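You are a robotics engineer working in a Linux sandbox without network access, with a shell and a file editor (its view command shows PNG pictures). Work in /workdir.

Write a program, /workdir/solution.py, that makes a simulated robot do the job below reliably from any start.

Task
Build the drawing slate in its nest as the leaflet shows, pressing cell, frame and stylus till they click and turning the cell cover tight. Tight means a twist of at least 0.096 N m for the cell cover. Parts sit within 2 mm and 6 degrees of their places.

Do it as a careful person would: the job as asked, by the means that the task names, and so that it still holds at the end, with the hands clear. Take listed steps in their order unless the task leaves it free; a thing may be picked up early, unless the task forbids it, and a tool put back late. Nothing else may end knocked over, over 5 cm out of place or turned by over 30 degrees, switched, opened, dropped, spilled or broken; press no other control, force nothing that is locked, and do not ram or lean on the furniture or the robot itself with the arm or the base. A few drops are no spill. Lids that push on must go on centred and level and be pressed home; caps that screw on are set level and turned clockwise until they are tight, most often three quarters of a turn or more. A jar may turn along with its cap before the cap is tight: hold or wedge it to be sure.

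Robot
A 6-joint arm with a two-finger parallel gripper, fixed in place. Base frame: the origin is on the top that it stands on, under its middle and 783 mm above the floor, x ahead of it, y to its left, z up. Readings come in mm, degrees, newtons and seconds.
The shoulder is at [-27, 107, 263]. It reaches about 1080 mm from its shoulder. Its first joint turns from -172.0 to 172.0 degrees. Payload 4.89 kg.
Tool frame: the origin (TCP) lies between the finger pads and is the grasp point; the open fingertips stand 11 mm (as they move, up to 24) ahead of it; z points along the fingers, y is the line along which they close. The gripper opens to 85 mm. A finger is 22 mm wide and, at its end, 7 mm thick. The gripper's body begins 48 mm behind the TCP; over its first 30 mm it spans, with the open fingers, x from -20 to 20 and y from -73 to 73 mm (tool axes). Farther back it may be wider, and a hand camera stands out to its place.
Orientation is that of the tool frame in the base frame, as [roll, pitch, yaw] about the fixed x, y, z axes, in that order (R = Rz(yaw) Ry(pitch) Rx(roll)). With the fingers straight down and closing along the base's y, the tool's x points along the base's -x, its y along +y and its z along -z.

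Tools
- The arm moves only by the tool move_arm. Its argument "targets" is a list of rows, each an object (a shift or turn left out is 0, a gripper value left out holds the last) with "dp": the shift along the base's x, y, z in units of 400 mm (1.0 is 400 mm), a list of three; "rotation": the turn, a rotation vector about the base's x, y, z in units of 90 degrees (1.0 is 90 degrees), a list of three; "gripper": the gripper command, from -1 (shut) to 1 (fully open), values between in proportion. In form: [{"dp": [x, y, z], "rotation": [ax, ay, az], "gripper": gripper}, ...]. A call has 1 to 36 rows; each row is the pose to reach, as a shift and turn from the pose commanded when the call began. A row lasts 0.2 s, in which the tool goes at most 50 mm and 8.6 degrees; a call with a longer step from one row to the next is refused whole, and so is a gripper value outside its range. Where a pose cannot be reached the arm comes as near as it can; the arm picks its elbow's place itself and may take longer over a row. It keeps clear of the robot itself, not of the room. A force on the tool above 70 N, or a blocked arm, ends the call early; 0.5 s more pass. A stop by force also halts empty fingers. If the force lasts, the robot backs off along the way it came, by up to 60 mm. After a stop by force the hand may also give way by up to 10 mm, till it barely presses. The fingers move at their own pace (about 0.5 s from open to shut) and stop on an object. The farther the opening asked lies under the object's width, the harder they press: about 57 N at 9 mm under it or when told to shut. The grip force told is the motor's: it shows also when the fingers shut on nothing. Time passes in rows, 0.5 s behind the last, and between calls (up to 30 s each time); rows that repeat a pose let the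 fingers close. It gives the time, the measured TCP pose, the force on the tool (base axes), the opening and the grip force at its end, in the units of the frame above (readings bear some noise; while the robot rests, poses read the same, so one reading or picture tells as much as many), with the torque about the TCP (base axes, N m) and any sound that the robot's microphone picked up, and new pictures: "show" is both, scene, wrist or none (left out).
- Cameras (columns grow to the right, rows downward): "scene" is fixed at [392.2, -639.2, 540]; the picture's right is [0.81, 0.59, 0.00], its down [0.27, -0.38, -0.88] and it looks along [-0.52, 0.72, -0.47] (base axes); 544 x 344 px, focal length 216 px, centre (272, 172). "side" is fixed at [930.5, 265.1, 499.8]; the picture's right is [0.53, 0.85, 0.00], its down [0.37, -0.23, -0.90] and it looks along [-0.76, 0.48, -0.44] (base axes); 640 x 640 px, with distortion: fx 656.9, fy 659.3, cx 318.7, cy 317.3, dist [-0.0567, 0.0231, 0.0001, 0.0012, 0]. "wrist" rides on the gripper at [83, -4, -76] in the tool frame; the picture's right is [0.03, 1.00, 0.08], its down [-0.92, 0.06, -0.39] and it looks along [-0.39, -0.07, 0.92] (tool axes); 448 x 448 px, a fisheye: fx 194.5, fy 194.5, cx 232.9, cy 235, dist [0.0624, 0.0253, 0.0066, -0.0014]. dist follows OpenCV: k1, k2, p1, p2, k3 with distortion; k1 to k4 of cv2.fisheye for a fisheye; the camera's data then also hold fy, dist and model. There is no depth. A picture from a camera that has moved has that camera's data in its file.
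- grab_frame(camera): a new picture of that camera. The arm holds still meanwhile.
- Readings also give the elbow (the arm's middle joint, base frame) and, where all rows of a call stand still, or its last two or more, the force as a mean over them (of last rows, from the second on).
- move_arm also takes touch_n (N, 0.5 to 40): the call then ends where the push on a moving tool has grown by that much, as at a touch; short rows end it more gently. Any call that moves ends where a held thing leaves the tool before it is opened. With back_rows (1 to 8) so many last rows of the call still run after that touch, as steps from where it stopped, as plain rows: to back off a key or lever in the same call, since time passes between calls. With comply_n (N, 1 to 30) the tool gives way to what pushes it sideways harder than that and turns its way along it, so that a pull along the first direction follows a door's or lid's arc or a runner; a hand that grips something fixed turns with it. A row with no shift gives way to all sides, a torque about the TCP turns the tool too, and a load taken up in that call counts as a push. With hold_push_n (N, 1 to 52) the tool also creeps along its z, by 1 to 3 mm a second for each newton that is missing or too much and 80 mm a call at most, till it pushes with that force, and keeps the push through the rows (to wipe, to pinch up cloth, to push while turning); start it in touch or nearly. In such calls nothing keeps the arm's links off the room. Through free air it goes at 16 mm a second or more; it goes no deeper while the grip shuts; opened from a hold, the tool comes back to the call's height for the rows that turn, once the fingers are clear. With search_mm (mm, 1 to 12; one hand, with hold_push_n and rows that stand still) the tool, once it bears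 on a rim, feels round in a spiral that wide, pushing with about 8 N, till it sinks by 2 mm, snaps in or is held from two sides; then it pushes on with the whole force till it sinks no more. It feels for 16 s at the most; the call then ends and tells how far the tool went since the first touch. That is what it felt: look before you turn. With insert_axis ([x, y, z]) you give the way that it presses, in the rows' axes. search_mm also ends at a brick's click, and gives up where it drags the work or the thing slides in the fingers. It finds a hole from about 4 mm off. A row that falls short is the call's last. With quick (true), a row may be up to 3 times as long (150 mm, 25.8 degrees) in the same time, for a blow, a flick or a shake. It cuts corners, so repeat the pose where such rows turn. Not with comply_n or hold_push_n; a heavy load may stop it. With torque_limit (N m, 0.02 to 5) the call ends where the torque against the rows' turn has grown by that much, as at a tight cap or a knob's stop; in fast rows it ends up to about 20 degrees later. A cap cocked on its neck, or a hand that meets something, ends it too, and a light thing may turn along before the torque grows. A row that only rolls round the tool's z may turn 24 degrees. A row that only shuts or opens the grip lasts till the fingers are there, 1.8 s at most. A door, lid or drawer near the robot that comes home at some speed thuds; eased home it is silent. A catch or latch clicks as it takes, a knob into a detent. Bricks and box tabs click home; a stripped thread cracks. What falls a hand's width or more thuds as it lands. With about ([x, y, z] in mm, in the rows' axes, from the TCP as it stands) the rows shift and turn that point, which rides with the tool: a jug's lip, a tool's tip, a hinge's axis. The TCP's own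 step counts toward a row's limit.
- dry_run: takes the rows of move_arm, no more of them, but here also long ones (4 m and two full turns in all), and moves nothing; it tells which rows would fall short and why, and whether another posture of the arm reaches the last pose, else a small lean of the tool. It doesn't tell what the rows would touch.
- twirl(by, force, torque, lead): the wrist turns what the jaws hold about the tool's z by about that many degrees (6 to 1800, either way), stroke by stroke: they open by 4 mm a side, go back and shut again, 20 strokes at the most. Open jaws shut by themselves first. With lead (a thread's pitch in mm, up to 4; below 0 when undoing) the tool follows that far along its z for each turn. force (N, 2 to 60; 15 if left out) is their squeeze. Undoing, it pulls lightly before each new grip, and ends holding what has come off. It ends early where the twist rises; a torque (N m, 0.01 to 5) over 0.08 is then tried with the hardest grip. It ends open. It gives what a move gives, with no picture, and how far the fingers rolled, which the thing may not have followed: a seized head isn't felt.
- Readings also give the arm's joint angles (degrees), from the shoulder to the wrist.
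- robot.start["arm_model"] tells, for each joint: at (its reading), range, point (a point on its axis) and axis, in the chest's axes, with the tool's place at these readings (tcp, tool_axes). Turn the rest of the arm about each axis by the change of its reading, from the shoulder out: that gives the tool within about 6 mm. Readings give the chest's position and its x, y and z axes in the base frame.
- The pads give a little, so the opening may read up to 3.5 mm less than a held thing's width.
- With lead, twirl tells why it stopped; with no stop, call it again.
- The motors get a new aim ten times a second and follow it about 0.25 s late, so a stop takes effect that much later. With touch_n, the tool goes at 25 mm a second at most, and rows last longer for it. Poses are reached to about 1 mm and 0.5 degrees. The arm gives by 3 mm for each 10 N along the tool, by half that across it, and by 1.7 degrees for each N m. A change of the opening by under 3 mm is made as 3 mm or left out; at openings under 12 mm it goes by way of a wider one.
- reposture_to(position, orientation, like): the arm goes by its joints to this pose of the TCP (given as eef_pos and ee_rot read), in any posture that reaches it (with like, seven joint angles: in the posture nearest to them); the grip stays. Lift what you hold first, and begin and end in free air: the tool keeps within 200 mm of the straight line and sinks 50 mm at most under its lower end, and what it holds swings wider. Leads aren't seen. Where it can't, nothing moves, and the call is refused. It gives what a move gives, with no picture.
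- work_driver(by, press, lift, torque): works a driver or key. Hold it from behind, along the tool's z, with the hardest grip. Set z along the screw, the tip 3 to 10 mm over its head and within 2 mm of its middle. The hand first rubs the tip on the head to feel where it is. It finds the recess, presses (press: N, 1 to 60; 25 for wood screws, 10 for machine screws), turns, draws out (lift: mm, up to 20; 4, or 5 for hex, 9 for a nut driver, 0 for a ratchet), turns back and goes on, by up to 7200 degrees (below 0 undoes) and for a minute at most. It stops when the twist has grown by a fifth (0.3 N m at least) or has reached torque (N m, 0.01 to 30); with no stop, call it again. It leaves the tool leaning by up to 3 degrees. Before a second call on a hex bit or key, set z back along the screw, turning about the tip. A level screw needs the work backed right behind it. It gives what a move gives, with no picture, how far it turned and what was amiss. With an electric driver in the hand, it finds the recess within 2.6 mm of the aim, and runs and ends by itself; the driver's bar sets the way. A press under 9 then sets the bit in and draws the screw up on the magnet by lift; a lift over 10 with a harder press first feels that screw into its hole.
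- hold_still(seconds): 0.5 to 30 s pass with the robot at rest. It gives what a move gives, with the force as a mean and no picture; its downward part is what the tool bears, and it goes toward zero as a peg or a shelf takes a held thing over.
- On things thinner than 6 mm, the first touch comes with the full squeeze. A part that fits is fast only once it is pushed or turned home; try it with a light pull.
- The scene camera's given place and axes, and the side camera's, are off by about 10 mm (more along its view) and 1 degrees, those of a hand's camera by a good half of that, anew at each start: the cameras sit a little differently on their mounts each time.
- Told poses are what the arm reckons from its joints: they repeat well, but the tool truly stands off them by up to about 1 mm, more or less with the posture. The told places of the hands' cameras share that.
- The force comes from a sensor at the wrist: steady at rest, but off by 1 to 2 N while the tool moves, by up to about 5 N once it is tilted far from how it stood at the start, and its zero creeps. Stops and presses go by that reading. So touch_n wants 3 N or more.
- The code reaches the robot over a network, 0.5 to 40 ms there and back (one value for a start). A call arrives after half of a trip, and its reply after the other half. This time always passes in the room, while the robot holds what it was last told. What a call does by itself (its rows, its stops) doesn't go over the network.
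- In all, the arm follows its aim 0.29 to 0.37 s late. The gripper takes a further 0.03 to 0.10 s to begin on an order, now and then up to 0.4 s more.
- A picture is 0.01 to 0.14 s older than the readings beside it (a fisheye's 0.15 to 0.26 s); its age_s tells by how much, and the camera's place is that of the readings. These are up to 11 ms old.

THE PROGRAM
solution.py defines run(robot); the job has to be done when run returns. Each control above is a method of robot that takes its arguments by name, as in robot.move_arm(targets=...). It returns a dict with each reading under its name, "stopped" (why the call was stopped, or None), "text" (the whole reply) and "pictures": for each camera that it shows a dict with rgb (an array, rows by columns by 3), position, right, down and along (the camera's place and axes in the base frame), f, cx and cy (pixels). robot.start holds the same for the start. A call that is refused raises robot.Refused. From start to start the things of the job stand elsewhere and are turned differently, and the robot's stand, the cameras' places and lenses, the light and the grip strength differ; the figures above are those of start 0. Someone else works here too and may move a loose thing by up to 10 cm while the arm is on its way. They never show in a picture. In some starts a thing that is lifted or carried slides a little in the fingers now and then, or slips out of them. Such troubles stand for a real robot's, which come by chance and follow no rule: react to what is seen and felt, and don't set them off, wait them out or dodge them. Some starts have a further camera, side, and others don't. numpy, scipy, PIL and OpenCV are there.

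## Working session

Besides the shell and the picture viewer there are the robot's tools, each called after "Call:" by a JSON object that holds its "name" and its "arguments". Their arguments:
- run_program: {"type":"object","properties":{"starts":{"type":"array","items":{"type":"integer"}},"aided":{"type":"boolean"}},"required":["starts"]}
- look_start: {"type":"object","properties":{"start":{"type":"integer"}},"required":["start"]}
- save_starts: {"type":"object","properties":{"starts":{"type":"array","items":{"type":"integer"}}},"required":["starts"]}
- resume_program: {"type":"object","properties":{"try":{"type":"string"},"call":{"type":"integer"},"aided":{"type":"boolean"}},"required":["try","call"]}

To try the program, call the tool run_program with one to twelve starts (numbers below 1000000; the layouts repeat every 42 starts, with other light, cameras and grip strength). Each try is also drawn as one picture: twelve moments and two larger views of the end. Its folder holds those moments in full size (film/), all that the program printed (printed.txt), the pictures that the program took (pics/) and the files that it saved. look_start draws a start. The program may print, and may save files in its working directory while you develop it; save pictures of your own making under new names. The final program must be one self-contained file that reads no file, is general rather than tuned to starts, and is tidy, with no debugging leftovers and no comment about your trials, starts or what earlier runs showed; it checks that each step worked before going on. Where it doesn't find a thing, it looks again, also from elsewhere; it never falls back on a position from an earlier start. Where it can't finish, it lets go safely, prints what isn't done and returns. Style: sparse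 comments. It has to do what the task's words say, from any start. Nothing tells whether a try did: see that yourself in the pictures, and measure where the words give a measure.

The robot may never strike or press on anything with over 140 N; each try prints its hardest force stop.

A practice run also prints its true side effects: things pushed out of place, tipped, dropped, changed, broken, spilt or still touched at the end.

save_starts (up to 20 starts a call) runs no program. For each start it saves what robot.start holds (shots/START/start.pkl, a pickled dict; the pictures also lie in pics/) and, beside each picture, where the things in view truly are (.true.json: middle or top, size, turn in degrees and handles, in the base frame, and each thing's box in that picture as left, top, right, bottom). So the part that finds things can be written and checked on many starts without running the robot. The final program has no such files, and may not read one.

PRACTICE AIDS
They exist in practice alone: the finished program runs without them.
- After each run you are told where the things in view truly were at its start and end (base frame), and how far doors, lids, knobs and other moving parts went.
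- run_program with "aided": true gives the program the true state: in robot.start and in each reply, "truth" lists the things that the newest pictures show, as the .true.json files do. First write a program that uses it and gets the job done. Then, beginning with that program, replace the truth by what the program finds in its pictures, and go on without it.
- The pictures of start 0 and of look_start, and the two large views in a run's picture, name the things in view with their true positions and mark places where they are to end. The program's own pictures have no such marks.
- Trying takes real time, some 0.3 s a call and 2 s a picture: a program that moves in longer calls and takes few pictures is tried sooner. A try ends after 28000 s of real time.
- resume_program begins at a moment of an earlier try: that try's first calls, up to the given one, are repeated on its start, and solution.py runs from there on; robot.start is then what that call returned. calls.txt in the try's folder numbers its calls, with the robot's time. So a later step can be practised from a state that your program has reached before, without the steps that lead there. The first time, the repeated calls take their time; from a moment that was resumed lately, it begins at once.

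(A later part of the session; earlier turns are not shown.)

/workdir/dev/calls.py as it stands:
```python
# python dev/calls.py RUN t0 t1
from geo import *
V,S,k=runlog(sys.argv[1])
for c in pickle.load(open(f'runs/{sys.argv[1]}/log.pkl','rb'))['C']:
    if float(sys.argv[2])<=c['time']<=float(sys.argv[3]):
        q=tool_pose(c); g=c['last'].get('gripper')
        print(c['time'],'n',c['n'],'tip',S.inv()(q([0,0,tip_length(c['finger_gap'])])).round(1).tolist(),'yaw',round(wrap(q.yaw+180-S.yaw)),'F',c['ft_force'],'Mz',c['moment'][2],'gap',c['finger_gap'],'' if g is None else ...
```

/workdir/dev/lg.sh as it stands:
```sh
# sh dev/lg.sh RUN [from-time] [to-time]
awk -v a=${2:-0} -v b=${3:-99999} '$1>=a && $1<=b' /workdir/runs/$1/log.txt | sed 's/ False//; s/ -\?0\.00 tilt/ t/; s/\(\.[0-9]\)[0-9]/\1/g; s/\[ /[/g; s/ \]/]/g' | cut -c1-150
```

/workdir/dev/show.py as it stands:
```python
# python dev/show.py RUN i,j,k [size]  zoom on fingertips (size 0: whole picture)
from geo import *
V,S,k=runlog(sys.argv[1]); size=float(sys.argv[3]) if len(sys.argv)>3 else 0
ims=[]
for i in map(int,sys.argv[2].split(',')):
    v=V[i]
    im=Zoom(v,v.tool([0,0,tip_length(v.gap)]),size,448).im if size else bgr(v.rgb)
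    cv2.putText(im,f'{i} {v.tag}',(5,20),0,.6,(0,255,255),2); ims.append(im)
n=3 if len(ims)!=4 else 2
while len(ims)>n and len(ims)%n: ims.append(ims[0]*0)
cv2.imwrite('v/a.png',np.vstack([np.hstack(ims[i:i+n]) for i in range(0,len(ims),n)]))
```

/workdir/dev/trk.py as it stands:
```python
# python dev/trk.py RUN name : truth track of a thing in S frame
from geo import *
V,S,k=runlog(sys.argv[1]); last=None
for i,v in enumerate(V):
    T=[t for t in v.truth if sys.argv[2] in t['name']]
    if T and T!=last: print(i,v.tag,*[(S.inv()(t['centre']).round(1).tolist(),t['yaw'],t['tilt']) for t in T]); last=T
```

Call:
{"name": "run_program", "arguments": {"starts": [51,52,53,54,57,61,67,68,69,71,72,74], "aided": true}}

```text
start 51: the program ran to its end; ended at 904 s after 516 calls; force stops 0; side effects: none; picture: runs/048_start51/film.png
truly, at the start (base frame, mm): round magnet middle [195.0, 637.0, 7.0], turned 94.0 degrees; round magnet middle [196.0, 746.0, 7.0], turned 115.0 degrees; slate circuit board middle [104.0, 557.0, 8.0], turned 54.0 degrees; erase key middle [255.0, 890.0, -2.0], turned 28.0 degrees; lock slider middle [191.0, 622.0, 6.0], turned -10.0 degrees; screen panel middle [93.0, 436.0, 8.0], turned -97.0 degrees; coin cell middle [195.0, 855.0, 6.0], turned -107.0 degrees; slate frame middle [-44.0, 481.0, 13.0], turned 63.0 degrees; cell cover middle [208.0, 781.0, 4.0], turned -105.0 degrees; stylus middle [156.0, 536.0, 2.0], turned -85.0 degrees; slate parts board middle [56.0, 486.0, 1.0], turned 84.0 degrees
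truly, at the end (base frame, mm): round magnet middle [43.0, 736.0, 5.0], turned 100.0 degrees; round magnet middle [39.0, 690.0, 5.0], turned 126.0 degrees; slate circuit board middle [46.0, 787.0, 10.0], turned 86.0 degrees; erase key middle [65.0, 785.0, 16.0], turned 158.0 degrees; lock slider middle [83.0, 745.0, 11.0], turned 86.0 degrees; screen panel middle [41.0, 713.0, 11.0], turned -94.0 degrees; coin cell middle [30.0, 788.0, 11.0], turned -140.0 degrees; slate frame middle [42.0, 732.0, 16.0], turned 86.0 degrees; cell cover middle [30.0, 789.0, 21.0], turned -179.0 degrees; stylus middle [2.0, 716.0, 22.0], turned 86.0 degrees; slate back middle [42.0, 732.0, 7.0], turned 86.0 degrees; small parts board middle [193.0, 772.0, -2.0], turned 89.0 degrees; slate parts board middle [56.0, 486.0, 1.0], turned 84.0 degrees; battery middle [-243.0, 573.0, 1.0], turned -90.0 degrees; toy handle number two middle [-255.0, 573.0, -3.0], turned -90.0 degrees; front shell middle [-253.0, 529.0, 1.0], turned 88.0 degrees
troubles 0

start 52: the program ran to its end; ended at 1121 s after 627 calls; force stops 0; side effects: slate pen on the floor; picture: runs/048_start52/film.png
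truly, at the start (base frame, mm): round magnet middle [770.0, -24.0, 7.0], turned -172.0 degrees; round magnet middle [873.0, -3.0, 7.0], turned -173.0 degrees; slate circuit board middle [648.0, 90.0, 5.0], turned -173.0 degrees; erase key middle [780.0, 39.0, -4.0], turned -14.0 degrees; lock slider middle [734.0, 79.0, -2.0], turned 4.0 degrees; screen panel middle [543.0, 60.0, 5.0], turned -171.0 degrees; coin cell middle [971.0, 13.0, 6.0], turned -10.0 degrees; slate frame middle [535.0, -22.0, 5.0], turned 0.0 degrees; cell cover middle [1010.0, 28.0, 3.0], turned -10.0 degrees; stylus middle [697.0, -72.0, -6.0], turned 2.0 degrees; slate parts board middle [573.0, 101.0, -1.0], turned 15.0 degrees; slate back middle [841.0, 135.0, 4.0], turned 8.0 degrees
truly, at the end (base frame, mm): round magnet middle [844.0, 136.0, 2.0], turned -106.0 degrees; round magnet middle [804.0, 130.0, 2.0], turned -113.0 degrees; slate circuit board middle [889.0, 141.0, 6.0], turned 7.0 degrees; erase key middle [891.0, 125.0, 12.0], turned -37.0 degrees; lock slider middle [860.0, 102.0, 8.0], turned 7.0 degrees; screen panel middle [824.0, 133.0, 8.0], turned 8.0 degrees; coin cell middle [887.0, 155.0, 7.0], turned -5.0 degrees; slate frame middle [841.0, 135.0, 12.0], turned 7.0 degrees; cell cover middle [888.0, 156.0, 17.0], turned -74.0 degrees; stylus middle [621.0, -127.0, -786.0], turned -177.0 degrees; slate back middle [841.0, 135.0, 4.0], turned 7.0 degrees; small parts board middle [894.0, 1.0, -3.0], turned 10.0 degrees; slate parts board middle [573.0, 101.0, -1.0], turned 15.0 degrees; battery middle [626.0, 382.0, 0.0], turned -168.0 degrees; toy handle number two middle [624.0, 393.0, -3.0], turned -168.0 degrees; front shell middle [581.0, 381.0, 1.0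], turned 10.0 degrees
Stopped: the stylus was not found. Not done: stylus.
troubles 2

start 53: the program ran to its end; ended at 986 s after 550 calls; force stops 0; side effects: none; picture: runs/048_start53/film.png
truly, at the start (base frame, mm): round magnet middle [286.0, 958.0, 11.0], turned -91.0 degrees; round magnet middle [243.0, 769.0, 11.0], turned -115.0 degrees; slate circuit board middle [162.0, 641.0, 13.0], turned -110.0 degrees; erase key middle [339.0, 850.0, 3.0], turned 112.0 degrees; lock slider middle [316.0, 747.0, 5.0], turned 13.0 degrees; screen panel middle [134.0, 522.0, 13.0], turned 84.0 degrees; coin cell middle [261.0, 860.0, 10.0], turned -106.0 degrees; slate frame middle [42.0, 613.0, 13.0], turned 20.0 degrees; cell cover middle [326.0, 806.0, 3.0], turned -33.0 degrees; stylus middle [27.0, 519.0, 15.0], turned 174.0 degrees; slate parts board middle [110.0, 577.0, 6.0], turned 80.0 degrees
truly, at the end (base frame, mm): round magnet middle [133.0, 796.0, 10.0], turned 110.0 degrees; round magnet middle [141.0, 841.0, 10.0], turned -38.0 degrees; slate circuit board middle [151.0, 890.0, 14.0], turned 79.0 degrees; erase key middle [169.0, 887.0, 20.0], turned -128.0 degrees; lock slider middle [182.0, 846.0, 16.0], turned 79.0 degrees; screen panel middle [137.0, 819.0, 16.0], turned 79.0 degrees; coin cell middle [136.0, 893.0, 15.0], turned -55.0 degrees; slate frame middle [141.0, 837.0, 21.0], turned 79.0 degrees; cell cover middle [136.0, 893.0, 26.0], turned -63.0 degrees; stylus middle [101.0, 826.0, 26.0], turned 79.0 degrees; slate back middle [141.0, 837.0, 11.0], turned 79.0 degrees; small parts board middle [269.0, 884.0, 3.0], turned 76.0 degrees; slate parts board middle [110.0, 577.0, 6.0], turned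 80.0 degrees; slate leaflet middle [189.0, 1158.0, 122.0], turned 77.0 degrees; toy handle number two middle [-173.0, 714.0, 3.0], turned -97.0 degrees; front shell middle [-149.0, 1000.0, 6.0], turned 72.0 degrees
troubles 0

start 54: the program ran to its end; ended at 1141 s after 673 calls; force stops 0; side effects: none; picture: runs/048_start54/film.png
truly, at the start (base frame, mm): round magnet middle [284.0, 914.0, 10.0], turned 92.0 degrees; round magnet middle [303.0, 828.0, 10.0], turned 77.0 degrees; slate circuit board middle [298.0, 549.0, 12.0], turned 116.0 degrees; erase key middle [359.0, 811.0, 2.0], turned -127.0 degrees; lock slider middle [329.0, 663.0, 4.0], turned -163.0 degrees; screen panel middle [320.0, 431.0, 12.0], turned 77.0 degrees; coin cell middle [326.0, 729.0, 9.0], turned 118.0 degrees; slate frame middle [143.0, 443.0, 13.0], turned 147.0 degrees; cell cover middle [336.0, 874.0, 2.0], turned 84.0 degrees; stylus middle [264.0, 744.0, -1.0], turned -97.0 degrees; battery middle [-67.0, 529.0, 5.0], turned -76.0 degrees; front shell middle [-66.0, 484.0, 5.0], turned 102.0 degrees; slate parts board middle [278.0, 468.0, 5.0], turned 103.0 degrees; toy handle number two middle [-78.0, 526.0, 1.0], turned -76.0 degrees; battery lead middle [-96.0, 501.0, 11.0]; slate back middle [172.0, 752.0, 11.0], turned 100.0 degrees
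truly, at the end (base frame, mm): round magnet middle [179.0, 710.0, 9.0], turned 103.0 degrees; round magnet middle [172.0, 756.0, 9.0], turned 118.0 degrees; slate circuit board middle [163.0, 808.0, 14.0], turned 100.0 degrees; erase key middle [181.0, 811.0, 20.0], turned -131.0 degrees; lock slider middle [209.0, 775.0, 15.0], turned -80.0 degrees; screen panel middle [175.0, 733.0, 15.0], turned 100.0 degrees; coin cell middle [146.0, 805.0, 15.0], turned 141.0 degrees; slate frame middle [172.0, 752.0, 20.0], turned 100.0 degrees; cell cover middle [146.0, 805.0, 26.0], turned 62.0 degrees; stylus middle [137.0, 726.0, 26.0], turned 100.0 degrees; slate back middle [172.0, 752.0, 11.0], turned 100.0 degrees; small parts board middle [300.0, 847.0, 1.0], turned 101.0 degrees; slate parts board middle [278.0, 469.0, 5.0], turned 103.0 degrees; slate leaflet middle [112.0, 1062.0, 129.0], turned 99.0 degrees; battery middle [-67.0, 529.0, 5.0], turned -76.0 degrees; toy handle number two middle [-78.0, 526.0, 1.0], turned -76.0 degrees
troubles 4

start 57: the program ran to its end; ended at 1101 s after 643 calls; force stops 0; side effects: none; picture: runs/048_start57/film.png
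truly, at the start (base frame, mm): round magnet middle [945.0, 41.0, 7.0], turned -142.0 degrees; round magnet middle [859.0, -16.0, 7.0], turned 58.0 degrees; slate circuit board middle [625.0, -56.0, 8.0], turned 7.0 degrees; erase key middle [1004.0, 36.0, -2.0], turned -5.0 degrees; lock slider middle [806.0, 41.0, -1.0], turned -169.0 degrees; screen panel middle [530.0, -114.0, 7.0], turned 17.0 degrees; coin cell middle [770.0, -74.0, 6.0], turned -113.0 degrees; slate frame middle [493.0, 3.0, 12.0], turned 114.0 degrees; cell cover middle [967.0, 70.0, 5.0], turned 86.0 degrees; stylus middle [714.0, -60.0, -4.0], turned -43.0 degrees; slate parts board middle [548.0, -62.0, 1.0], turned 28.0 degrees; slate back middle [747.0, 99.0, 6.0], turned 31.0 degrees; front shell middle [411.0, 226.0, 2.0], turned 33.0 degrees; battery middle [453.0, 243.0, 1.0], turned -145.0 degrees; toy handle number two middle [447.0, 252.0, -2.0], turned -145.0 degrees; battery lead middle [417.0, 261.0, 8.0]
truly, at the end (base frame, mm): round magnet middle [750.0, 101.0, 5.0], turned -112.0 degrees; round magnet middle [713.0, 79.0, 5.0], turned 116.0 degrees; slate circuit board middle [792.0, 125.0, 9.0], turned 30.0 degrees; erase key middle [801.0, 109.0, 14.0], turned 10.0 degrees; lock slider middle [780.0, 74.0, 10.0], turned -149.0 degrees; screen panel middle [732.0, 90.0, 10.0], turned 30.0 degrees; coin cell middle [785.0, 138.0, 10.0], turned -119.0 degrees; slate frame middle [747.0, 99.0, 15.0], turned 31.0 degrees; cell cover middle [784.0, 138.0, 20.0], turned -57.0 degrees; stylus middle [714.0, 121.0, 21.0], turned 31.0 degrees; slate back middle [747.0, 99.0, 6.0], turned 31.0 degrees; small parts board middle [879.0, 1.0, -2.0], turned 35.0 degrees; slate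 parts board middle [548.0, -62.0, 1.0], turned 28.0 degrees; slate leaflet middle [1025.0, 272.0, 125.0], turned 31.0 degrees; battery middle [453.0, 243.0, 1.0], turned -145.0 degrees; toy handle number two middle [447.0, 252.0, -2.0], turned -145.0 degrees
troubles 1

start 61: the program ran to its end; ended at 1656 s after 938 calls; force stops 0; side effects: none; picture: runs/048_start61/film.png
truly, at the start (base frame, mm): round magnet middle [159.0, 744.0, 11.0], turned -81.0 degrees; round magnet middle [167.0, 845.0, 11.0], turned -85.0 degrees; slate circuit board middle [86.0, 620.0, 10.0], turned -104.0 degrees; erase key middle [172.0, 900.0, 7.0], turned 1.0 degrees; lock slider middle [219.0, 843.0, 3.0], turned 17.0 degrees; screen panel middle [57.0, 518.0, 10.0], turned 91.0 degrees; coin cell middle [192.0, 943.0, 10.0], turned 91.0 degrees; slate frame middle [7.0, 646.0, 12.0], turned 101.0 degrees; cell cover middle [119.0, 890.0, 1.0], turned -21.0 degrees; stylus middle [-9.0, 403.0, -2.0], turned -28.0 degrees; slate parts board middle [38.0, 564.0, 3.0], turned 76.0 degrees; slate back middle [25.0, 820.0, 8.0], turned 82.0 degrees
truly, at the end (base frame, mm): round magnet middle [26.0, 824.0, 7.0], turned 4.0 degrees; round magnet middle [21.0, 783.0, 7.0], turned -1.0 degrees; slate circuit board middle [32.0, 870.0, 11.0], turned 82.0 degrees; erase key middle [49.0, 868.0, 16.0], turned -125.0 degrees; lock slider middle [63.0, 831.0, 13.0], turned 82.0 degrees; screen panel middle [23.0, 804.0, 13.0], turned 83.0 degrees; coin cell middle [18.0, 872.0, 12.0], turned -113.0 degrees; slate frame middle [26.0, 821.0, 17.0], turned 82.0 degrees; cell cover middle [18.0, 872.0, 22.0], turned -153.0 degrees; stylus middle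 [-11.0, 809.0, 22.0], turned 82.0 degrees; slate back middle [26.0, 821.0, 8.0], turned 82.0 degrees; small parts board middle [177.0, 871.0, 2.0], turned 80.0 degrees; slate parts board middle [38.0, 564.0, 3.0], turned 76.0 degrees; battery middle [-270.0, 680.0, 5.0], turned -94.0 degrees; toy handle number two middle [-281.0, 680.0, 1.0], turned -94.0 degrees; front shell middle [-282.0, 636.0, 5.0], turned 84.0 degrees
troubles 8

start 67: the program ran to its end; ended at 936 s after 561 calls; force stops 0; side effects: none; picture: runs/048_start67/film.png
truly, at the start (base frame, mm): round magnet middle [929.0, 275.0, 12.0], turned -129.0 degrees; round magnet middle [866.0, 204.0, 12.0], turned 27.0 degrees; slate circuit board middle [598.0, 90.0, 12.0], turned 33.0 degrees; erase key middle [817.0, 273.0, 3.0], turned -79.0 degrees; lock slider middle [702.0, -13.0, 5.0], turned -23.0 degrees; screen panel middle [524.0, 13.0, 12.0], turned -108.0 degrees; coin cell middle [789.0, 135.0, 11.0], turned -113.0 degrees; slate frame middle [428.0, 80.0, 14.0], turned 47.0 degrees; cell cover middle [733.0, 151.0, 3.0], turned 109.0 degrees; stylus middle [668.0, -5.0, 1.0], turned 37.0 degrees; slate parts board middle [534.0, 64.0, 5.0], turned 47.0 degrees
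truly, at the end (base frame, mm): round magnet middle [683.0, 240.0, 9.0], turned -73.0 degrees; round magnet middle [713.0, 268.0, 9.0], turned 83.0 degrees; slate circuit board middle [746.0, 299.0, 13.0], turned 44.0 degrees; erase key middle [757.0, 287.0, 18.0], turned -96.0 degrees; lock slider middle [746.0, 250.0, 15.0], turned 43.0 degrees; screen panel middle [699.0, 254.0, 15.0], turned -136.0 degrees; coin cell middle [736.0, 309.0, 14.0], turned -60.0 degrees; slate frame middle [711.0, 266.0, 19.0], turned 44.0 degrees; cell cover middle [736.0, 310.0, 24.0], turned 122.0 degrees; stylus middle [675.0, 279.0, 24.0], turned 44.0 degrees; slate back middle [711.0, 266.0, 10.0], turned 44.0 degrees; small parts board middle [881.0, 220.0, 3.0], turned 44.0 degrees; slate parts board middle [534.0, 64.0, 5.0], turned 47.0 degrees; slate leaflet middle [930.0, 502.0, 124.0], turned 41.0 degrees; battery middle [392.0, 340.0, 7.0], turned -132.0 degrees; toy handle number two middle [383.0, 348.0, 3.0], turned -132.0 degrees
troubles 0

start 68: the program ran to its end; ended at 830 s after 462 calls; force stops 0; side effects: none; picture: runs/048_start68/film.png
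truly, at the start (base frame, mm): round magnet middle [231.0, 866.0, 14.0], turned -116.0 degrees; round magnet middle [215.0, 763.0, 14.0], turned 69.0 degrees; slate circuit board middle [123.0, 541.0, 16.0], turned 77.0 degrees; erase key middle [192.0, 609.0, 6.0], turned -148.0 degrees; lock slider middle [276.0, 855.0, 8.0], turned -166.0 degrees; screen panel middle [101.0, 418.0, 15.0], turned -93.0 degrees; coin cell middle [196.0, 664.0, 13.0], turned -128.0 degrees; slate frame middle [-54.0, 498.0, 15.0], turned -109.0 degrees; cell cover middle [138.0, 696.0, 8.0], turned -128.0 degrees; stylus middle [188.0, 365.0, 9.0], turned -83.0 degrees; slate parts board middle [77.0, 470.0, 8.0], turned 81.0 degrees; small parts board middle [215.0, 789.0, 5.0], turned 81.0 degrees; slate back middle [71.0, 769.0, 14.0], turned 80.0 degrees
truly, at the end (base frame, mm): round magnet middle [72.0, 773.0, 12.0], turned -33.0 degrees; round magnet middle [64.0, 729.0, 12.0], turned 155.0 degrees; slate circuit board middle [81.0, 821.0, 17.0], turned 80.0 degrees; erase key middle [99.0, 818.0, 22.0], turned -157.0 degrees; lock slider middle [112.0, 778.0, 18.0], turned -100.0 degrees; screen panel middle [68.0, 751.0, 18.0], turned -100.0 degrees; coin cell middle [66.0, 824.0, 18.0], turned -79.0 degrees; slate frame middle [71.0, 769.0, 23.0], turned 80.0 degrees; cell cover middle [65.0, 825.0, 28.0], turned -91.0 degrees; stylus middle [31.0, 757.0, 29.0], turned 80.0 degrees; small parts board middle [215.0, 789.0, 5.0], turned 81.0 degrees; slate back middle [71.0, 769.0, 14.0], turned 80.0 degrees; slate parts board middle [77.0, 470.0, 8.0], turned 81.0 degrees; slate leaflet middle [107.0, 1091.0, 123.0], turned 79.0 degrees; battery middle [-230.0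, 640.0, 9.0], turned -96.0 degrees; toy handle number two middle [-241.0, 642.0, 5.0], turned -96.0 degrees
troubles 0

start 69: the program ran to its end; ended at 874 s after 511 calls; force stops 0; side effects: none; picture: runs/048_start69/film.png
truly, at the start (base frame, mm): round magnet middle [708.0, 54.0, 12.0], turned -138.0 degrees; round magnet middle [786.0, 106.0, 12.0], turned 37.0 degrees; slate circuit board middle [588.0, 6.0, 13.0], turned -111.0 degrees; erase key middle [784.0, 168.0, 2.0], turned -61.0 degrees; lock slider middle [691.0, 90.0, 5.0], turned 42.0 degrees; screen panel middle [493.0, -65.0, 13.0], turned 48.0 degrees; coin cell middle [862.0, 163.0, 11.0], turned 52.0 degrees; slate frame middle [459.0, 116.0, 10.0], turned -43.0 degrees; cell cover middle [921.0, 138.0, 3.0], turned -72.0 degrees; stylus middle [528.0, -149.0, 6.0], turned -142.0 degrees; slate parts board middle [506.0, -5.0, 5.0], turned 38.0 degrees
truly, at the end (base frame, mm): round magnet middle [665.0, 191.0, 9.0], turned -90.0 degrees; round magnet middle [630.0, 159.0, 9.0], turned 83.0 degrees; slate circuit board middle [703.0, 225.0, 14.0], turned 42.0 degrees; erase key middle [715.0, 211.0, 20.0], turned -110.0 degrees; lock slider middle [701.0, 169.0, 16.0], turned 41.0 degrees; screen panel middle [647.0, 175.0, 16.0], turned 42.0 degrees; coin cell middle [692.0, 237.0, 15.0], turned 59.0 degrees; slate frame middle [662.0, 188.0, 21.0], turned 42.0 degrees; cell cover middle [692.0, 237.0, 26.0], turned -132.0 degrees; stylus middle [622.0, 203.0, 27.0], turned 42.0 degrees; slate back middle [662.0, 188.0, 11.0], turned 42.0 degrees; small parts board middle [804.0, 120.0, 2.0], turned 37.0 degrees; slate parts board middle [506.0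, -5.0, 5.0], turned 38.0 degrees; slate leaflet middle [901.0, 401.0, 123.0], turned 41.0 degrees; battery middle [345.0, 269.0, 6.0], turned -134.0 degrees; toy handle number two middle [337.0, 277.0, 2.0], turned -134.0 degrees
troubles 0

start 71: the program ran to its end; ended at 1002 s after 551 calls; force stops 0; side effects: none; picture: runs/048_start71/film.png
truly, at the start (base frame, mm): round magnet middle [752.0, -38.0, 5.0], turned 10.0 degrees; round magnet middle [850.0, -29.0, 5.0], turned -3.0 degrees; slate circuit board middle [620.0, 39.0, 8.0], turned 166.0 degrees; erase key middle [1010.0, -68.0, -3.0], turned 153.0 degrees; lock slider middle [890.0, 14.0, 0.0], turned 130.0 degrees; screen panel middle [503.0, 34.0, 7.0], turned 36.0 degrees; coin cell middle [952.0, -31.0, 4.0], turned 165.0 degrees; slate frame middle [549.0, 163.0, 11.0], turned 13.0 degrees; cell cover middle [855.0, -85.0, -2.0], turned 156.0 degrees; stylus middle [659.0, 32.0, 1.0], turned 79.0 degrees; slate parts board middle [544.0, 72.0, 0.0], turned 5.0 degrees; small parts board middle [875.0, -31.0, -3.0], turned 2.0 degrees; slate back middle [816.0, 110.0, 6.0], turned 2.0 degrees
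truly, at the end (base frame, mm): round magnet middle [821.0, 110.0, 4.0], turned 88.0 degrees; round magnet middle [775.0, 109.0, 4.0], turned 60.0 degrees; slate circuit board middle [873.0, 111.0, 9.0], turned 1.0 degrees; erase key middle [874.0, 93.0, 15.0], turned -150.0 degrees; lock slider middle [835.0, 71.0, 11.0], turned -178.0 degrees; screen panel middle [798.0, 110.0, 11.0], turned 2.0 degrees; coin cell middle [873.0, 128.0, 10.0], turned 32.0 degrees; slate frame middle [817.0, 110.0, 16.0], turned 2.0 degrees; cell cover middle [872.0, 128.0, 21.0], turned 3.0 degrees; stylus middle [797.0, 148.0, 22.0], turned 2.0 degrees; slate back middle [817.0, 110.0, 6.0], turned 2.0 degrees; small parts board middle [875.0, -31.0, -3.0], turned 2.0 degrees; slate parts board middle [544.0, 72.0, 0.0], turned 5.0 degrees; slate leaflet middle [1140.0, 140.0, 122.0], turned 0.0 degrees; battery middle [629.0, 378.0, 1.0], turned -174.0 degrees; toy handle number two middle [628.0, 390.0, -3.0], turned -174.0 degrees
troubles 0

start 72: the program ran to its end; ended at 1006 s after 572 calls; force stops 0; side effects: none; picture: runs/048_start72/film.png
truly, at the start (base frame, mm): round magnet middle [820.0, -60.0, 12.0], turned 1.0 degrees; round magnet middle [1011.0, -55.0, 12.0], turned -13.0 degrees; slate circuit board middle [644.0, 20.0, 11.0], turned 1.0 degrees; erase key middle [961.0, -61.0, 8.0], turned -38.0 degrees; lock slider middle [884.0, 1.0, 4.0], turned -156.0 degrees; screen panel middle [535.0, 3.0, 11.0], turned 7.0 degrees; coin cell middle [912.0, -62.0, 11.0], turned 12.0 degrees; slate frame middle [672.0, 160.0, 6.0], turned 103.0 degrees; cell cover middle [942.0, -118.0, 2.0], turned -109.0 degrees; stylus middle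 [625.0, -123.0, 0.0], turned 168.0 degrees; slate parts board middle [573.0, 44.0, 4.0], turned 5.0 degrees; slate back middle [848.0, 72.0, 10.0], turned 3.0 degrees; front shell middle [610.0, 338.0, 6.0], turned 5.0 degrees; battery middle [655.0, 335.0, 6.0], turned -173.0 degrees; toy handle number two middle [654.0, 346.0, 2.0], turned -173.0 degrees
truly, at the end (base frame, mm): round magnet middle [811.0, 70.0, 8.0], turned 3.0 degrees; round magnet middle [853.0, 72.0, 8.0], turned 13.0 degrees; slate circuit board middle [899.0, 74.0, 12.0], turned 3.0 degrees; erase key middle [900.0, 58.0, 18.0], turned 112.0 degrees; lock slider middle [866.0, 37.0, 14.0], turned -177.0 degrees; screen panel middle [832.0, 71.0, 14.0], turned 3.0 degrees; coin cell middle [898.0, 89.0, 13.0], turned 35.0 degrees; slate frame middle [849.0, 72.0, 18.0], turned 3.0 degrees; cell cover middle [898.0, 89.0, 23.0], turned -134.0 degrees; stylus middle [830.0, 106.0, 24.0], turned 3.0 degrees; slate back middle [849.0, 72.0, 10.0], turned 3.0 degrees; small parts board middle [938.0, -59.0, 3.0], turned 1.0 degrees; slate parts board middle [573.0, 44.0, 4.0], turned 5.0 degrees; slate leaflet middle [1143.0, 102.0, 119.0], turned 6.0 degrees; battery middle [655.0, 335.0, 6.0], turned -173.0 degrees; toy handle number two middle [654.0, 346.0, 2.0], turned -173.0 degrees
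troubles 0

start 74: the program ran to its end; ended at 1195 s after 674 calls; force stops 0; side effects: none; picture: runs/048_start74/film.png
truly, at the start (base frame, mm): round magnet middle [160.0, 689.0, 12.0], turned 96.0 degrees; round magnet middle [172.0, 785.0, 12.0], turned -103.0 degrees; slate circuit board middle [109.0, 575.0, 12.0], turned -97.0 degrees; erase key middle [34.0, 882.0, 3.0], turned 179.0 degrees; lock slider middle [207.0, 640.0, 5.0], turned -5.0 degrees; screen panel middle [106.0, 465.0, 12.0], turned -123.0 degrees; coin cell middle [171.0, 877.0, 11.0], turned -111.0 degrees; slate frame middle [-70.0, 491.0, 10.0], turned -81.0 degrees; cell cover middle [227.0, 913.0, 3.0], turned 21.0 degrees; stylus middle [8.0, 657.0, 1.0], turned 158.0 degrees; front shell middle [-269.0, 573.0, 7.0], turned 88.0 degrees; battery lead middle [-296.0, 598.0, 14.0]; battery middle [-260.0, 618.0, 7.0], turned -90.0 degrees; toy handle number two middle [-272.0, 618.0, 3.0], turned -90.0 degrees; slate parts board middle [73.0, 505.0, 5.0], turned 89.0 degrees; foam tray middle [-610.0, 446.0, 22.0], turned -91.0 degrees
truly, at the end (base frame, mm): round magnet middle [25.0, 783.0, 9.0], turned -177.0 degrees; round magnet middle [22.0, 742.0, 9.0], turned -19.0 degrees; slate circuit board middle [27.0, 830.0, 13.0], turned 86.0 degrees; erase key middle [44.0, 829.0, 19.0], turned -5.0 degrees; lock slider middle [61.0, 792.0, 15.0], turned 86.0 degrees; screen panel middle [23.0, 763.0, 15.0], turned -94.0 degrees; coin cell middle [13.0, 830.0, 14.0], turned 117.0 degrees; slate frame middle [24.0, 780.0, 19.0], turned 86.0 degrees; cell cover middle [13.0, 830.0, 24.0], turned -48.0 degrees; stylus middle [-11.0, 765.0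, 25.0], turned 86.0 degrees; slate back middle [24.0, 780.0, 11.0], turned 86.0 degrees; small parts board middle [168.0, 807.0, 3.0], turned 88.0 degrees; battery middle [-260.0, 618.0, 7.0], turned -90.0 degrees; slate parts board middle [73.0, 505.0, 5.0], turned 89.0 degrees; toy handle number two middle [-272.0, 618.0, 3.0], turned -90.0 degrees; front shell middle [-284.0, 904.0, 7.0], turned 79.0 degrees
troubles 1
```

```bash
cd /workdir; python dev/sum.py 048
```

```text
048_start51 snaps 3 twist ['1.70'] repokes 0 slid [] cost [] Fmax 37 ok
048_start52 snaps 2 twist ['1.60'] repokes 0 slid ['581:2.50'] cost ['248:31', '621:62', '838:27'] Fmax 32 [('stylus', [-233.7, -266.5, -803.6], 61)]
      180 #27 magnet it slipped out of the fingers
     1044 #131 stylus the stylus is no longer there
048_start53 snaps 3 twist ['1.70'] repokes 0 slid ['472:2.50', '548:2.00'] cost ['89:46', '255:29'] Fmax 28 ok
048_start54 snaps 3 twist ['1.60'] repokes 3 slid ['425:2.00'] cost ['88:25', '238:27'] Fmax 35 ok
      540 #73 screen it slipped out of the fingers
      645 #86 screen the screen is not down on its seat
      670 #90 screen the screen is not down on its seat
      754 #103 frame it slipped out of the fingers
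048_start57 snaps 3 twist ['1.70'] repokes 0 slid ['567:2.00'] cost [] Fmax 28 ok
     1057 #143 slider gone from its seat 0.17
048_start61 snaps 3 twist ['1.70'] repokes 6 slid ['972:2.00'] cost ['213:78', '760:105', '1361:41'] Fmax 28 ok
      291 #41 board the board is not down on its seat
      338 #46 board the board is not down on its seat
      445 #57 board the board is not down on its seat
      492 #62 board the board is not down on its seat
      595 #73 board the board is not down on its seat
      643 #78 board the board is not down on its seat
      982 #121 key the key is off its seat
     1116 #158 key something is in the way beside the key
048_start67 snaps 3 twist ['1.50'] repokes 0 slid [] cost [] Fmax 43 ok
048_start68 snaps 3 twist ['1.60'] repokes 0 slid ['388:3.50'] cost [] Fmax 28 ok
048_start69 snaps 3 twist ['1.60'] repokes 0 slid ['441:2.50'] cost [] Fmax 38 ok
048_start71 snaps 3 twist ['1.70'] repokes 0 slid [] cost ['201:44', '466:30'] Fmax 29 ok
048_start72 snaps 3 twist ['1.60'] repokes 0 slid [] cost ['137:47', '232:29'] Fmax 37 ok
048_start74 snaps 3 twist ['1.70'] repokes 0 slid [] cost ['206:30', '505:45'] Fmax 21 ok
      706 #103 screen it slipped out of the fingers
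```

```bash
cd /workdir && sh dev/lg.sh 048_start52 940 1130 | cut -c1-190; python dev/trk.py 048_start52 stylus; python dev/calls.py 048_start52 1000 1050 | cut -c1-200
```

```text
  944 #128 brisk 0 0.3
  944 #128 turned 89.7 6.0 0.3 
  970 #128 stroke 61 3.0 23.1 -0.7 [-0.6, 0.6, 0.5] 0.0 -0.1
  972 #128 twist 0.4
  973 #128 twist 0.2
  974 #128 twist 0.6
  976 #128 twist 0.3
  977 #128 twist 0.4
  984 #128 brisk 0 0.3
  984 #128 turned 89.8 6.2 0.3 
 1003 #128 stroke 61 3.0 4.3 0.4 [-0.3, -0.3, 0.4] 0.3 0.1
 1004 #128 twist 0.2
 1006 #128 twist 0.2
 1007 #128 twist 0.3
 1013 #128 brisk 14 -1.2
 1014 #128 twist 1.3
 1015 #128 twist 1.2
 1017 #128 twist 1.5
 1018 #128 twist 1.5
 1019 #128 twist 1.6
 1019 #128 turned 75.7 6.1 1.7 
 1032 #128 press cover 0.1
 1034 #128 HEIGHT cover 0.1 
 1041 #130 inspect stylus [-169.6 -187.5 -5.1] -6.0 5.3 [0.7 0.5] | err [1.0 -1.8 1.1] -0.3 tilt 0
 1041 #130 choose 0.5 7.3 [0. 0. 25.1] lean 0.0 yaw 0.1
 1044 #131 pre [0.0 0.0 0.0] [0.7 0.5 0.] | err [90.0 54.2 344.1] -0.3 tilt 112
 1044 #131 TROUBLE stylus the stylus is no longer there
0  ([-170.1, -185.6, -2.6], 2.0, 0)
131  ([-266.2, -230.0, -345.3], 2.0, 112)
132  ([-253.8, -231.7, -782.3], -177.0, 61)
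1001.5 n 8 tip [49.0, 14.6, 20.0] yaw -6 F [-0.5, -0.3, 0.3] Mz 0.01 gap 13.3  0.1 {'touch_n': 3.5}  
1003.0 n 3 tip [49.0, 14.6, 20.0] yaw -6 F [-0.3, -0.3, 0.4] Mz 0.03 gap 4.8 0.0 50.4   
1004.3 n 3 tip [49.0, 14.5, 20.0] yaw -8 F [-0.7, 0.1, 0.6] Mz 0.03 gap 4.4  50.7   
1005.6 n 3 tip [49.0, 14.5, 20.0] yaw -9 F [-0.8, -0.2, 0.6] Mz 0.03 gap 4.4  50.6   
1006.9 n 3 tip [49.0, 14.6, 20.0] yaw -10 F [-0.7, -0.2, 0.3] Mz 0.04 gap 4.4  50.7   
1012.7 n 31 tip [49.3, 15.0, 19.5] yaw -75 F [-0.8, -0.1, 0.9] Mz -0.12 gap 4.4  50.5 {'hold_push_n': 4, 'torque_limit': 0.1} stopped in row 25: the torque grew by the amount asked; the  
1014.0 n 3 tip [49.3, 15.0, 19.7] yaw -76 F [-0.6, 0.1, 0.8] Mz 0.14 gap 4.8  50.9   
1015.3 n 3 tip [49.3, 14.9, 19.7] yaw -77 F [-0.8, -0.2, 0.4] Mz 0.13 gap 4.8  50.8   
1016.6 n 3 tip [49.3, 15.0, 19.6] yaw -79 F [-0.5, -0.3, 0.0] Mz 0.16 gap 4.8  50.8   
1018.0 n 3 tip [49.1, 14.9, 19.7] yaw -81 F [1.3, 1.7, 0.2] Mz 0.16 gap 4.8  50.5   
1019.3 n 3 tip [49.2, 15.0, 19.7] yaw -82 F [-0.2, 0.4, 0.6] Mz 0.17 gap 4.8  50.4   
1020.4 n 2 tip [49.0, 15.0, 19.6] yaw -82 F [-1.1, 0.4, 0.3] Mz -0.01 gap 4.4  50.7   
1021.9 n 3 tip [49.0, 15.0, 19.4] yaw -82 F [-0.6, 0.0, 0.3] Mz 0.0 gap 12.9 13.3 0.0   
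1023.2 n 3 tip [49.1, 15.1, 31.9] yaw -82 F [-0.5, -0.3, -0.6] Mz -0.01 gap 12.9  0.1   
1024.6 n 3 tip [49.0, 15.2, 36.0] yaw -82 F [-0.8, -0.4, -0.2] Mz 0.0 gap 12.9  0.0   
1027.3 n 9 tip [49.3, 14.4, 33.8] yaw -50 F [-0.7, -0.5, 0.0] Mz 0.02 gap 0.0 0.0 42.7   
1030.1 n 10 tip [49.4, 14.3, 25.7] yaw -50 F [-0.6, -0.5, 1.1] Mz 0.01 gap 0.0  43.9 {'touch_n': 3.5} stopped in row 10: the force on the tool changed by as much  
1032.0 n 6 tip [49.5, 14.3, 25.6] yaw -50 F [-0.8, -0.5, 3.0] Mz 0.01 gap 0.0  43.9 {'hold_push_n': 3}  
1034.0 n 6 tip [49.6, 14.3, 25.6] yaw -50 F [-0.8, -0.3, 3.3] Mz 0.01 gap 0.0  43.7 {'hold_push_n': 3}  
1034.9 n 1 tip [49.6, 14.2, 36.7] yaw -50 F [-0.6, -0.3, 0.0] Mz -0.02 gap 0.0  43.3   
1038.7 n 11 tip [-111.1, -230.5, 56.6] yaw -41 F [-0.4, 0.1, -0.3] Mz 0.02 gap 84.7 85.0 0.1   
1041.1 n 7 tip [-170.7, -186.7, 56.3] yaw -26 F [-0.4, -0.4, 0.0] Mz 0.0 gap 84.7 85.0 0.0   
1044.5 n 7 tip [-170.0, -187.4, 14.7] yaw -6 F [-0.3, -0.2, 0.2] Mz 0.01 gap 23.1 23.4 0.0   
1046.1 n 3 tip [-169.9, -187.3, 15.1] yaw -6 F [-0.4, -0.3, 0.5] Mz 0.01 gap 29.2 29.1 0.0   thud
1047.4 n 3 tip [-170.0, -187.3, 36.6] yaw -6 F [-0.1, -0.4, -0.3] Mz -0.03 gap 29.2  0.0   
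1049.8 n 6 tip [-94.1, -199.3, 56.5] yaw -11 F [-0.9, -0.5, 0.2] Mz 0.0 gap 85.3 85.0 0.0   
```

View /workdir/runs/048_start52/film.png

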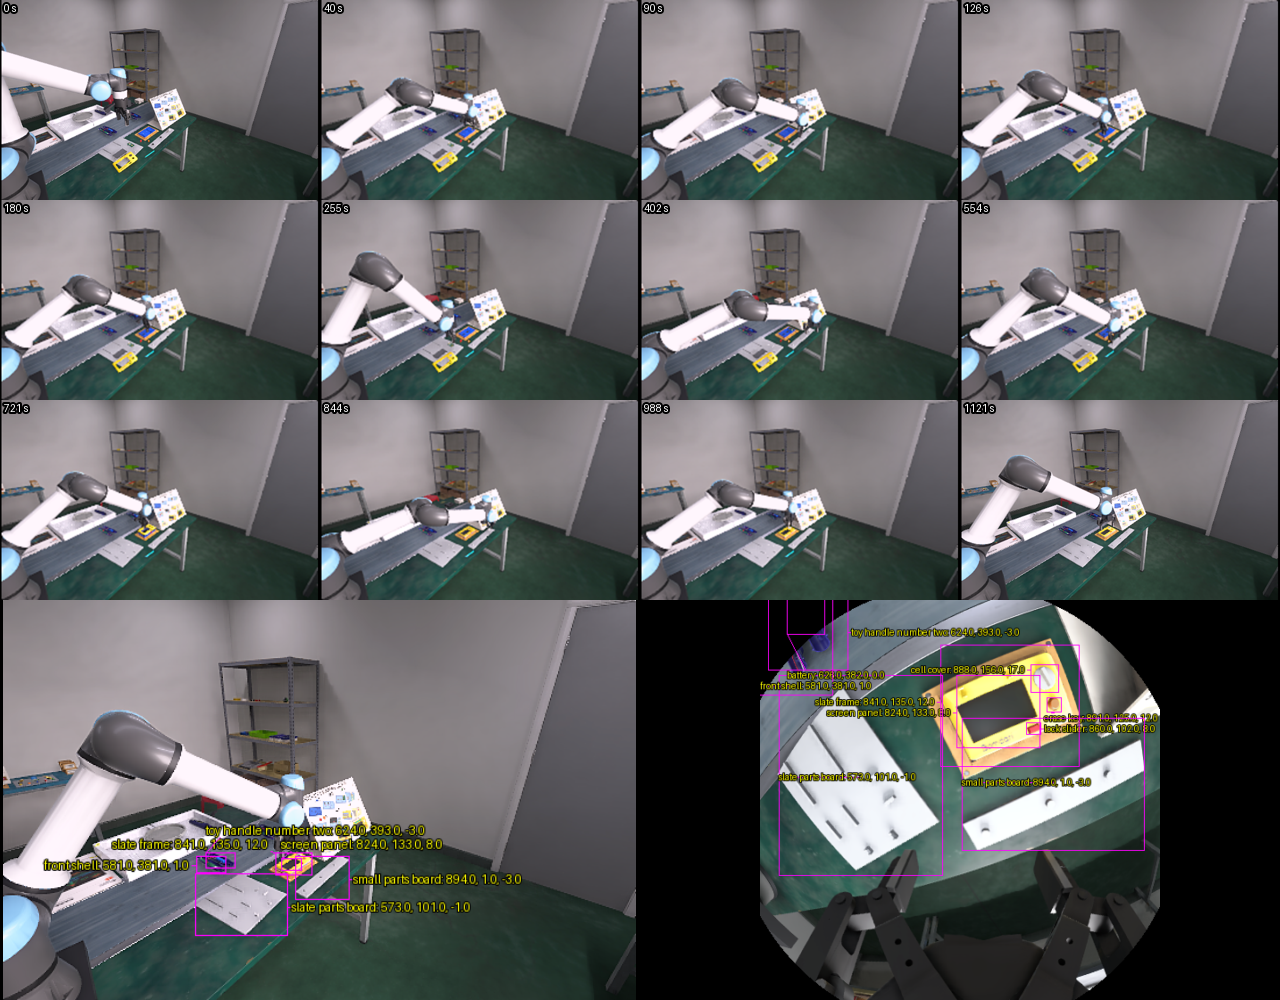

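```bash
cd /workdir && python dev/show.py 048_start52 129,130,131 420; sh dev/lg.sh 048_start61 205 720 | cut -c1-150
```

```text
  209 #33 inspect board [-189.6 -87.2 5.9] 173.8 0.0 [0.7 0.7] | err [0.4 1. -0.6] t 0
  213 #35 inspect frame [-174.9 -5.9 4.2] 18.9 4.3 [0.6 0.4] | err [0.7 1.0 -0.2] 0.0 tilt 5
  213 #35 choose 78.9 28.0 [-0. 10.8 24.4] lean 12.0 yaw 89.9
  222 #36 pre [-0.0 -0.1 0.1] [0.6 0.7 0.5] | err [0.3 0.8 -0.4] -0.0 tilt 0
  238 #37 grip [-0.1 -0. -0.6] 0.1 28.3 | hand [7.1 -0.6 0.6] 89 tilt 0
  246 #38 carried 0.1 | hand [5.7 0.0 -0.1] 89 tilt 0
  261 #39 poke 0 0 [0.1 0.2 -0.7] slid 0.0
  273 #41 inspect board [51.8 1.0 12.5] 2.9 0.0 [0.6 0.6] | err [-0.1 0.2 -0.3] 0.0 tilt 3
  273 #41 CHECK board [2.3 1.0 5.8] 2.9 0.1
  289 #41 press board 6.3
  290 #41 HEIGHT board 6.3 
  291 #41 TROUBLE board the board is not down on its seat
  311 #44 inspect board [51.4 0.5 12.5] 2.6 0.0 [0.6 0.3 0.5] | err [0.3 -0.2 -0.3] -0.2 tilt 3
  311 #44 CHECK board [1.9 0.5 5.9] 2.6 0.1
  320 #46 inspect board [51.7 0.6 12.8] 2.8 0.0 [0.6 0.6] | err [0.2 0.1 -0.0] 0.0 tilt 3
  320 #46 CHECK board [2.2 0.6 6.2] 2.8 0.1
  336 #46 press board 6.2
  338 #46 HEIGHT board 6.2 
  338 #46 TROUBLE board the board is not down on its seat
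  358 #49 inspect board [51.4 0.5 12.6] 2.5 0.0 [0.5 0.4 0.5] | err [0.3 0.7 -0.2] -0.3 tilt 3
  358 #49 CHECK board [1.9 0.5 6.0] 2.5 0.1
  358 #49 choose 18.4 57.9 [-5.9 0. 16.7] lean 6.0 yaw -0.0
  363 #50 pre [-0.0 0. -0.0] [0.5 0.4 0.5 0.5] | err [0.3 0.7 -0.3] -0.3 tilt 3
  376 #51 grip [0.6 0. 0.9] -0.0 28.3 | hand [-4.1 0.1 -5.5] -180 tilt 3
  379 #52 carried -0.0 | hand [-4.8 0.7 -5.6] 180 tilt 3
  394 #53 poke 0 0 [-0.3 -0.4 -11.1] slid 1.0
  402 #54 poke 1.2 0 [-0.4 -0.3 -11.1] slid 1.0
  413 #55 poke -1.2 0 [-1.7 0.8 -6.0] slid 1.0
  426 #57 inspect board [50.7 0.9 12.7] 0.0 0.0 [0.6 0.6] | err [-0.2 0.1 -0.1] 0.2 tilt 3
  426 #57 CHECK board [1.2 0.9 6.0] 0.0 0.1
  442 #57 press board 6.2
  444 #57 HEIGHT board 6.2 
  445 #57 TROUBLE board the board is not down on its seat
  464 #60 inspect board [50.7 0.8 12.3] -0.1 0.0 [0.5 0.3 0.5] | err [-0.0 0.1 -0.5] -0.0 tilt 3
  464 #60 CHECK board [1.2 0.8 5.7] -0.1 0.1
  473 #62 inspect board [50.6 1.1 12.1] 0.0 0.0 [0.6 0.6] | err [-0.3 0.1 -0.7] 0.1 tilt 3
  473 #62 CHECK board [1.1 1.1 5.4] 0.0 0.1
  489 #62 press board 6.1
  491 #62 HEIGHT board 6.1 
  492 #62 TROUBLE board the board is not down on its seat
  511 #65 inspect board [50.8 0.6 12.3] -0.0 0.0 [0.5 0.3 0.5] | err [0.1 0.2 -0.5] 0.1 tilt 3
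  511 #65 CHECK board [1.3 0.6 5.7] -0.0 0.1
  511 #65 choose 18.2 57.9 [-5.9 0. 16.7] lean 6.0 yaw -0.0
  516 #66 pre [-0.0 -0. -0.0] [0.5 0.3 0.5 0.5] | err [0.1 0.2 -0.5] 0.1 tilt 3
  524 #67 grip [0.1 -0. 0.9] -0.0 29.4 | hand [-4.3 0.1 -5.7] 180 tilt 3
  527 #68 carried -0.0 | hand [-4.0 0.2 -6.1] 180 tilt 3
  538 #69 poke 0 0 [-1. -0.2 -10.8] slid 0.5
  548 #70 poke 1.2 0 [0.1 -0.2 -11.0] slid 0.5
  563 #71 poke -1.2 0 [-1.7 0.0 -5.7] slid 0.5
  576 #73 inspect board [51.0 0.4 12.3] 0.0 0.0 [0.6 0.6] | err [0.3 0.3 -0.5] 0.2 tilt 3
  576 #73 CHECK board [1.5 0.4 5.7] 0.0 0.1
  592 #73 press board 6.2
  594 #73 HEIGHT board 6.2 
  595 #73 TROUBLE board the board is not down on its seat
  615 #76 inspect board [50.9 -0.0 12.2] -0.1 0.0 [0.6 0.4 0.5] | err [0.8 0.2 -0.6] 0.0 tilt 3
  615 #76 CHECK board [1.4 -0.0 5.6] -0.1 0.1
  625 #78 inspect board [51.1 0.2 12.6] 0.3 0.0 [0.6 0.6] | err [0.6 0.4 -0.2] 0.5 tilt 3
  625 #78 CHECK board [1.6 0.2 6.0] 0.3 0.1
  640 #78 press board 6.1
  642 #78 HEIGHT board 6.1 
  643 #78 TROUBLE board the board is not down on its seat
  663 #81 inspect board [51.1 0.0 12.2] 0.0 0.0 [0.6 0.3 0.5] | err [0.7 0.4 -0.6] 0.2 tilt 3
  663 #81 CHECK board [1.6 0.0 5.6] 0.0 0.1
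  663 #81 choose 18.7 57.9 [-5.9 0. 16.7] lean 6.0 yaw -0.0
  668 #82 pre [-0.0 -0. -0.2] [0.6 0.3 0.5 0.4] | err [0.7 0.4 -0.8] 0.3 tilt 3
  674 #83 grip [-0.0 -0. 0.3] -0.0 28.9 | hand [-3.8 0.8 -5.5] 180 tilt 3
  678 #84 carried -0.0 | hand [-3.6 0.6 -5.7] 180 tilt 3
  682 #85 poke 0 0 [-1.2 0.0 -10.3] slid 0.0
  686 #86 poke 1.2 0 [0.2 -0.1 -10.1] slid 0.5
  692 #87 poke -1.2 0 [-1.1 -0.1 0.0] slid 0.0
  706 #89 inspect board [50.3 0.4 6.2] -0.2 0.0 [0.7 0.7] | err [0.2 0.7 -0.6] -0.0 tilt 0
  706 #89 CHECK board [0.8 0.4 -0.3] -0.2 0.1
```

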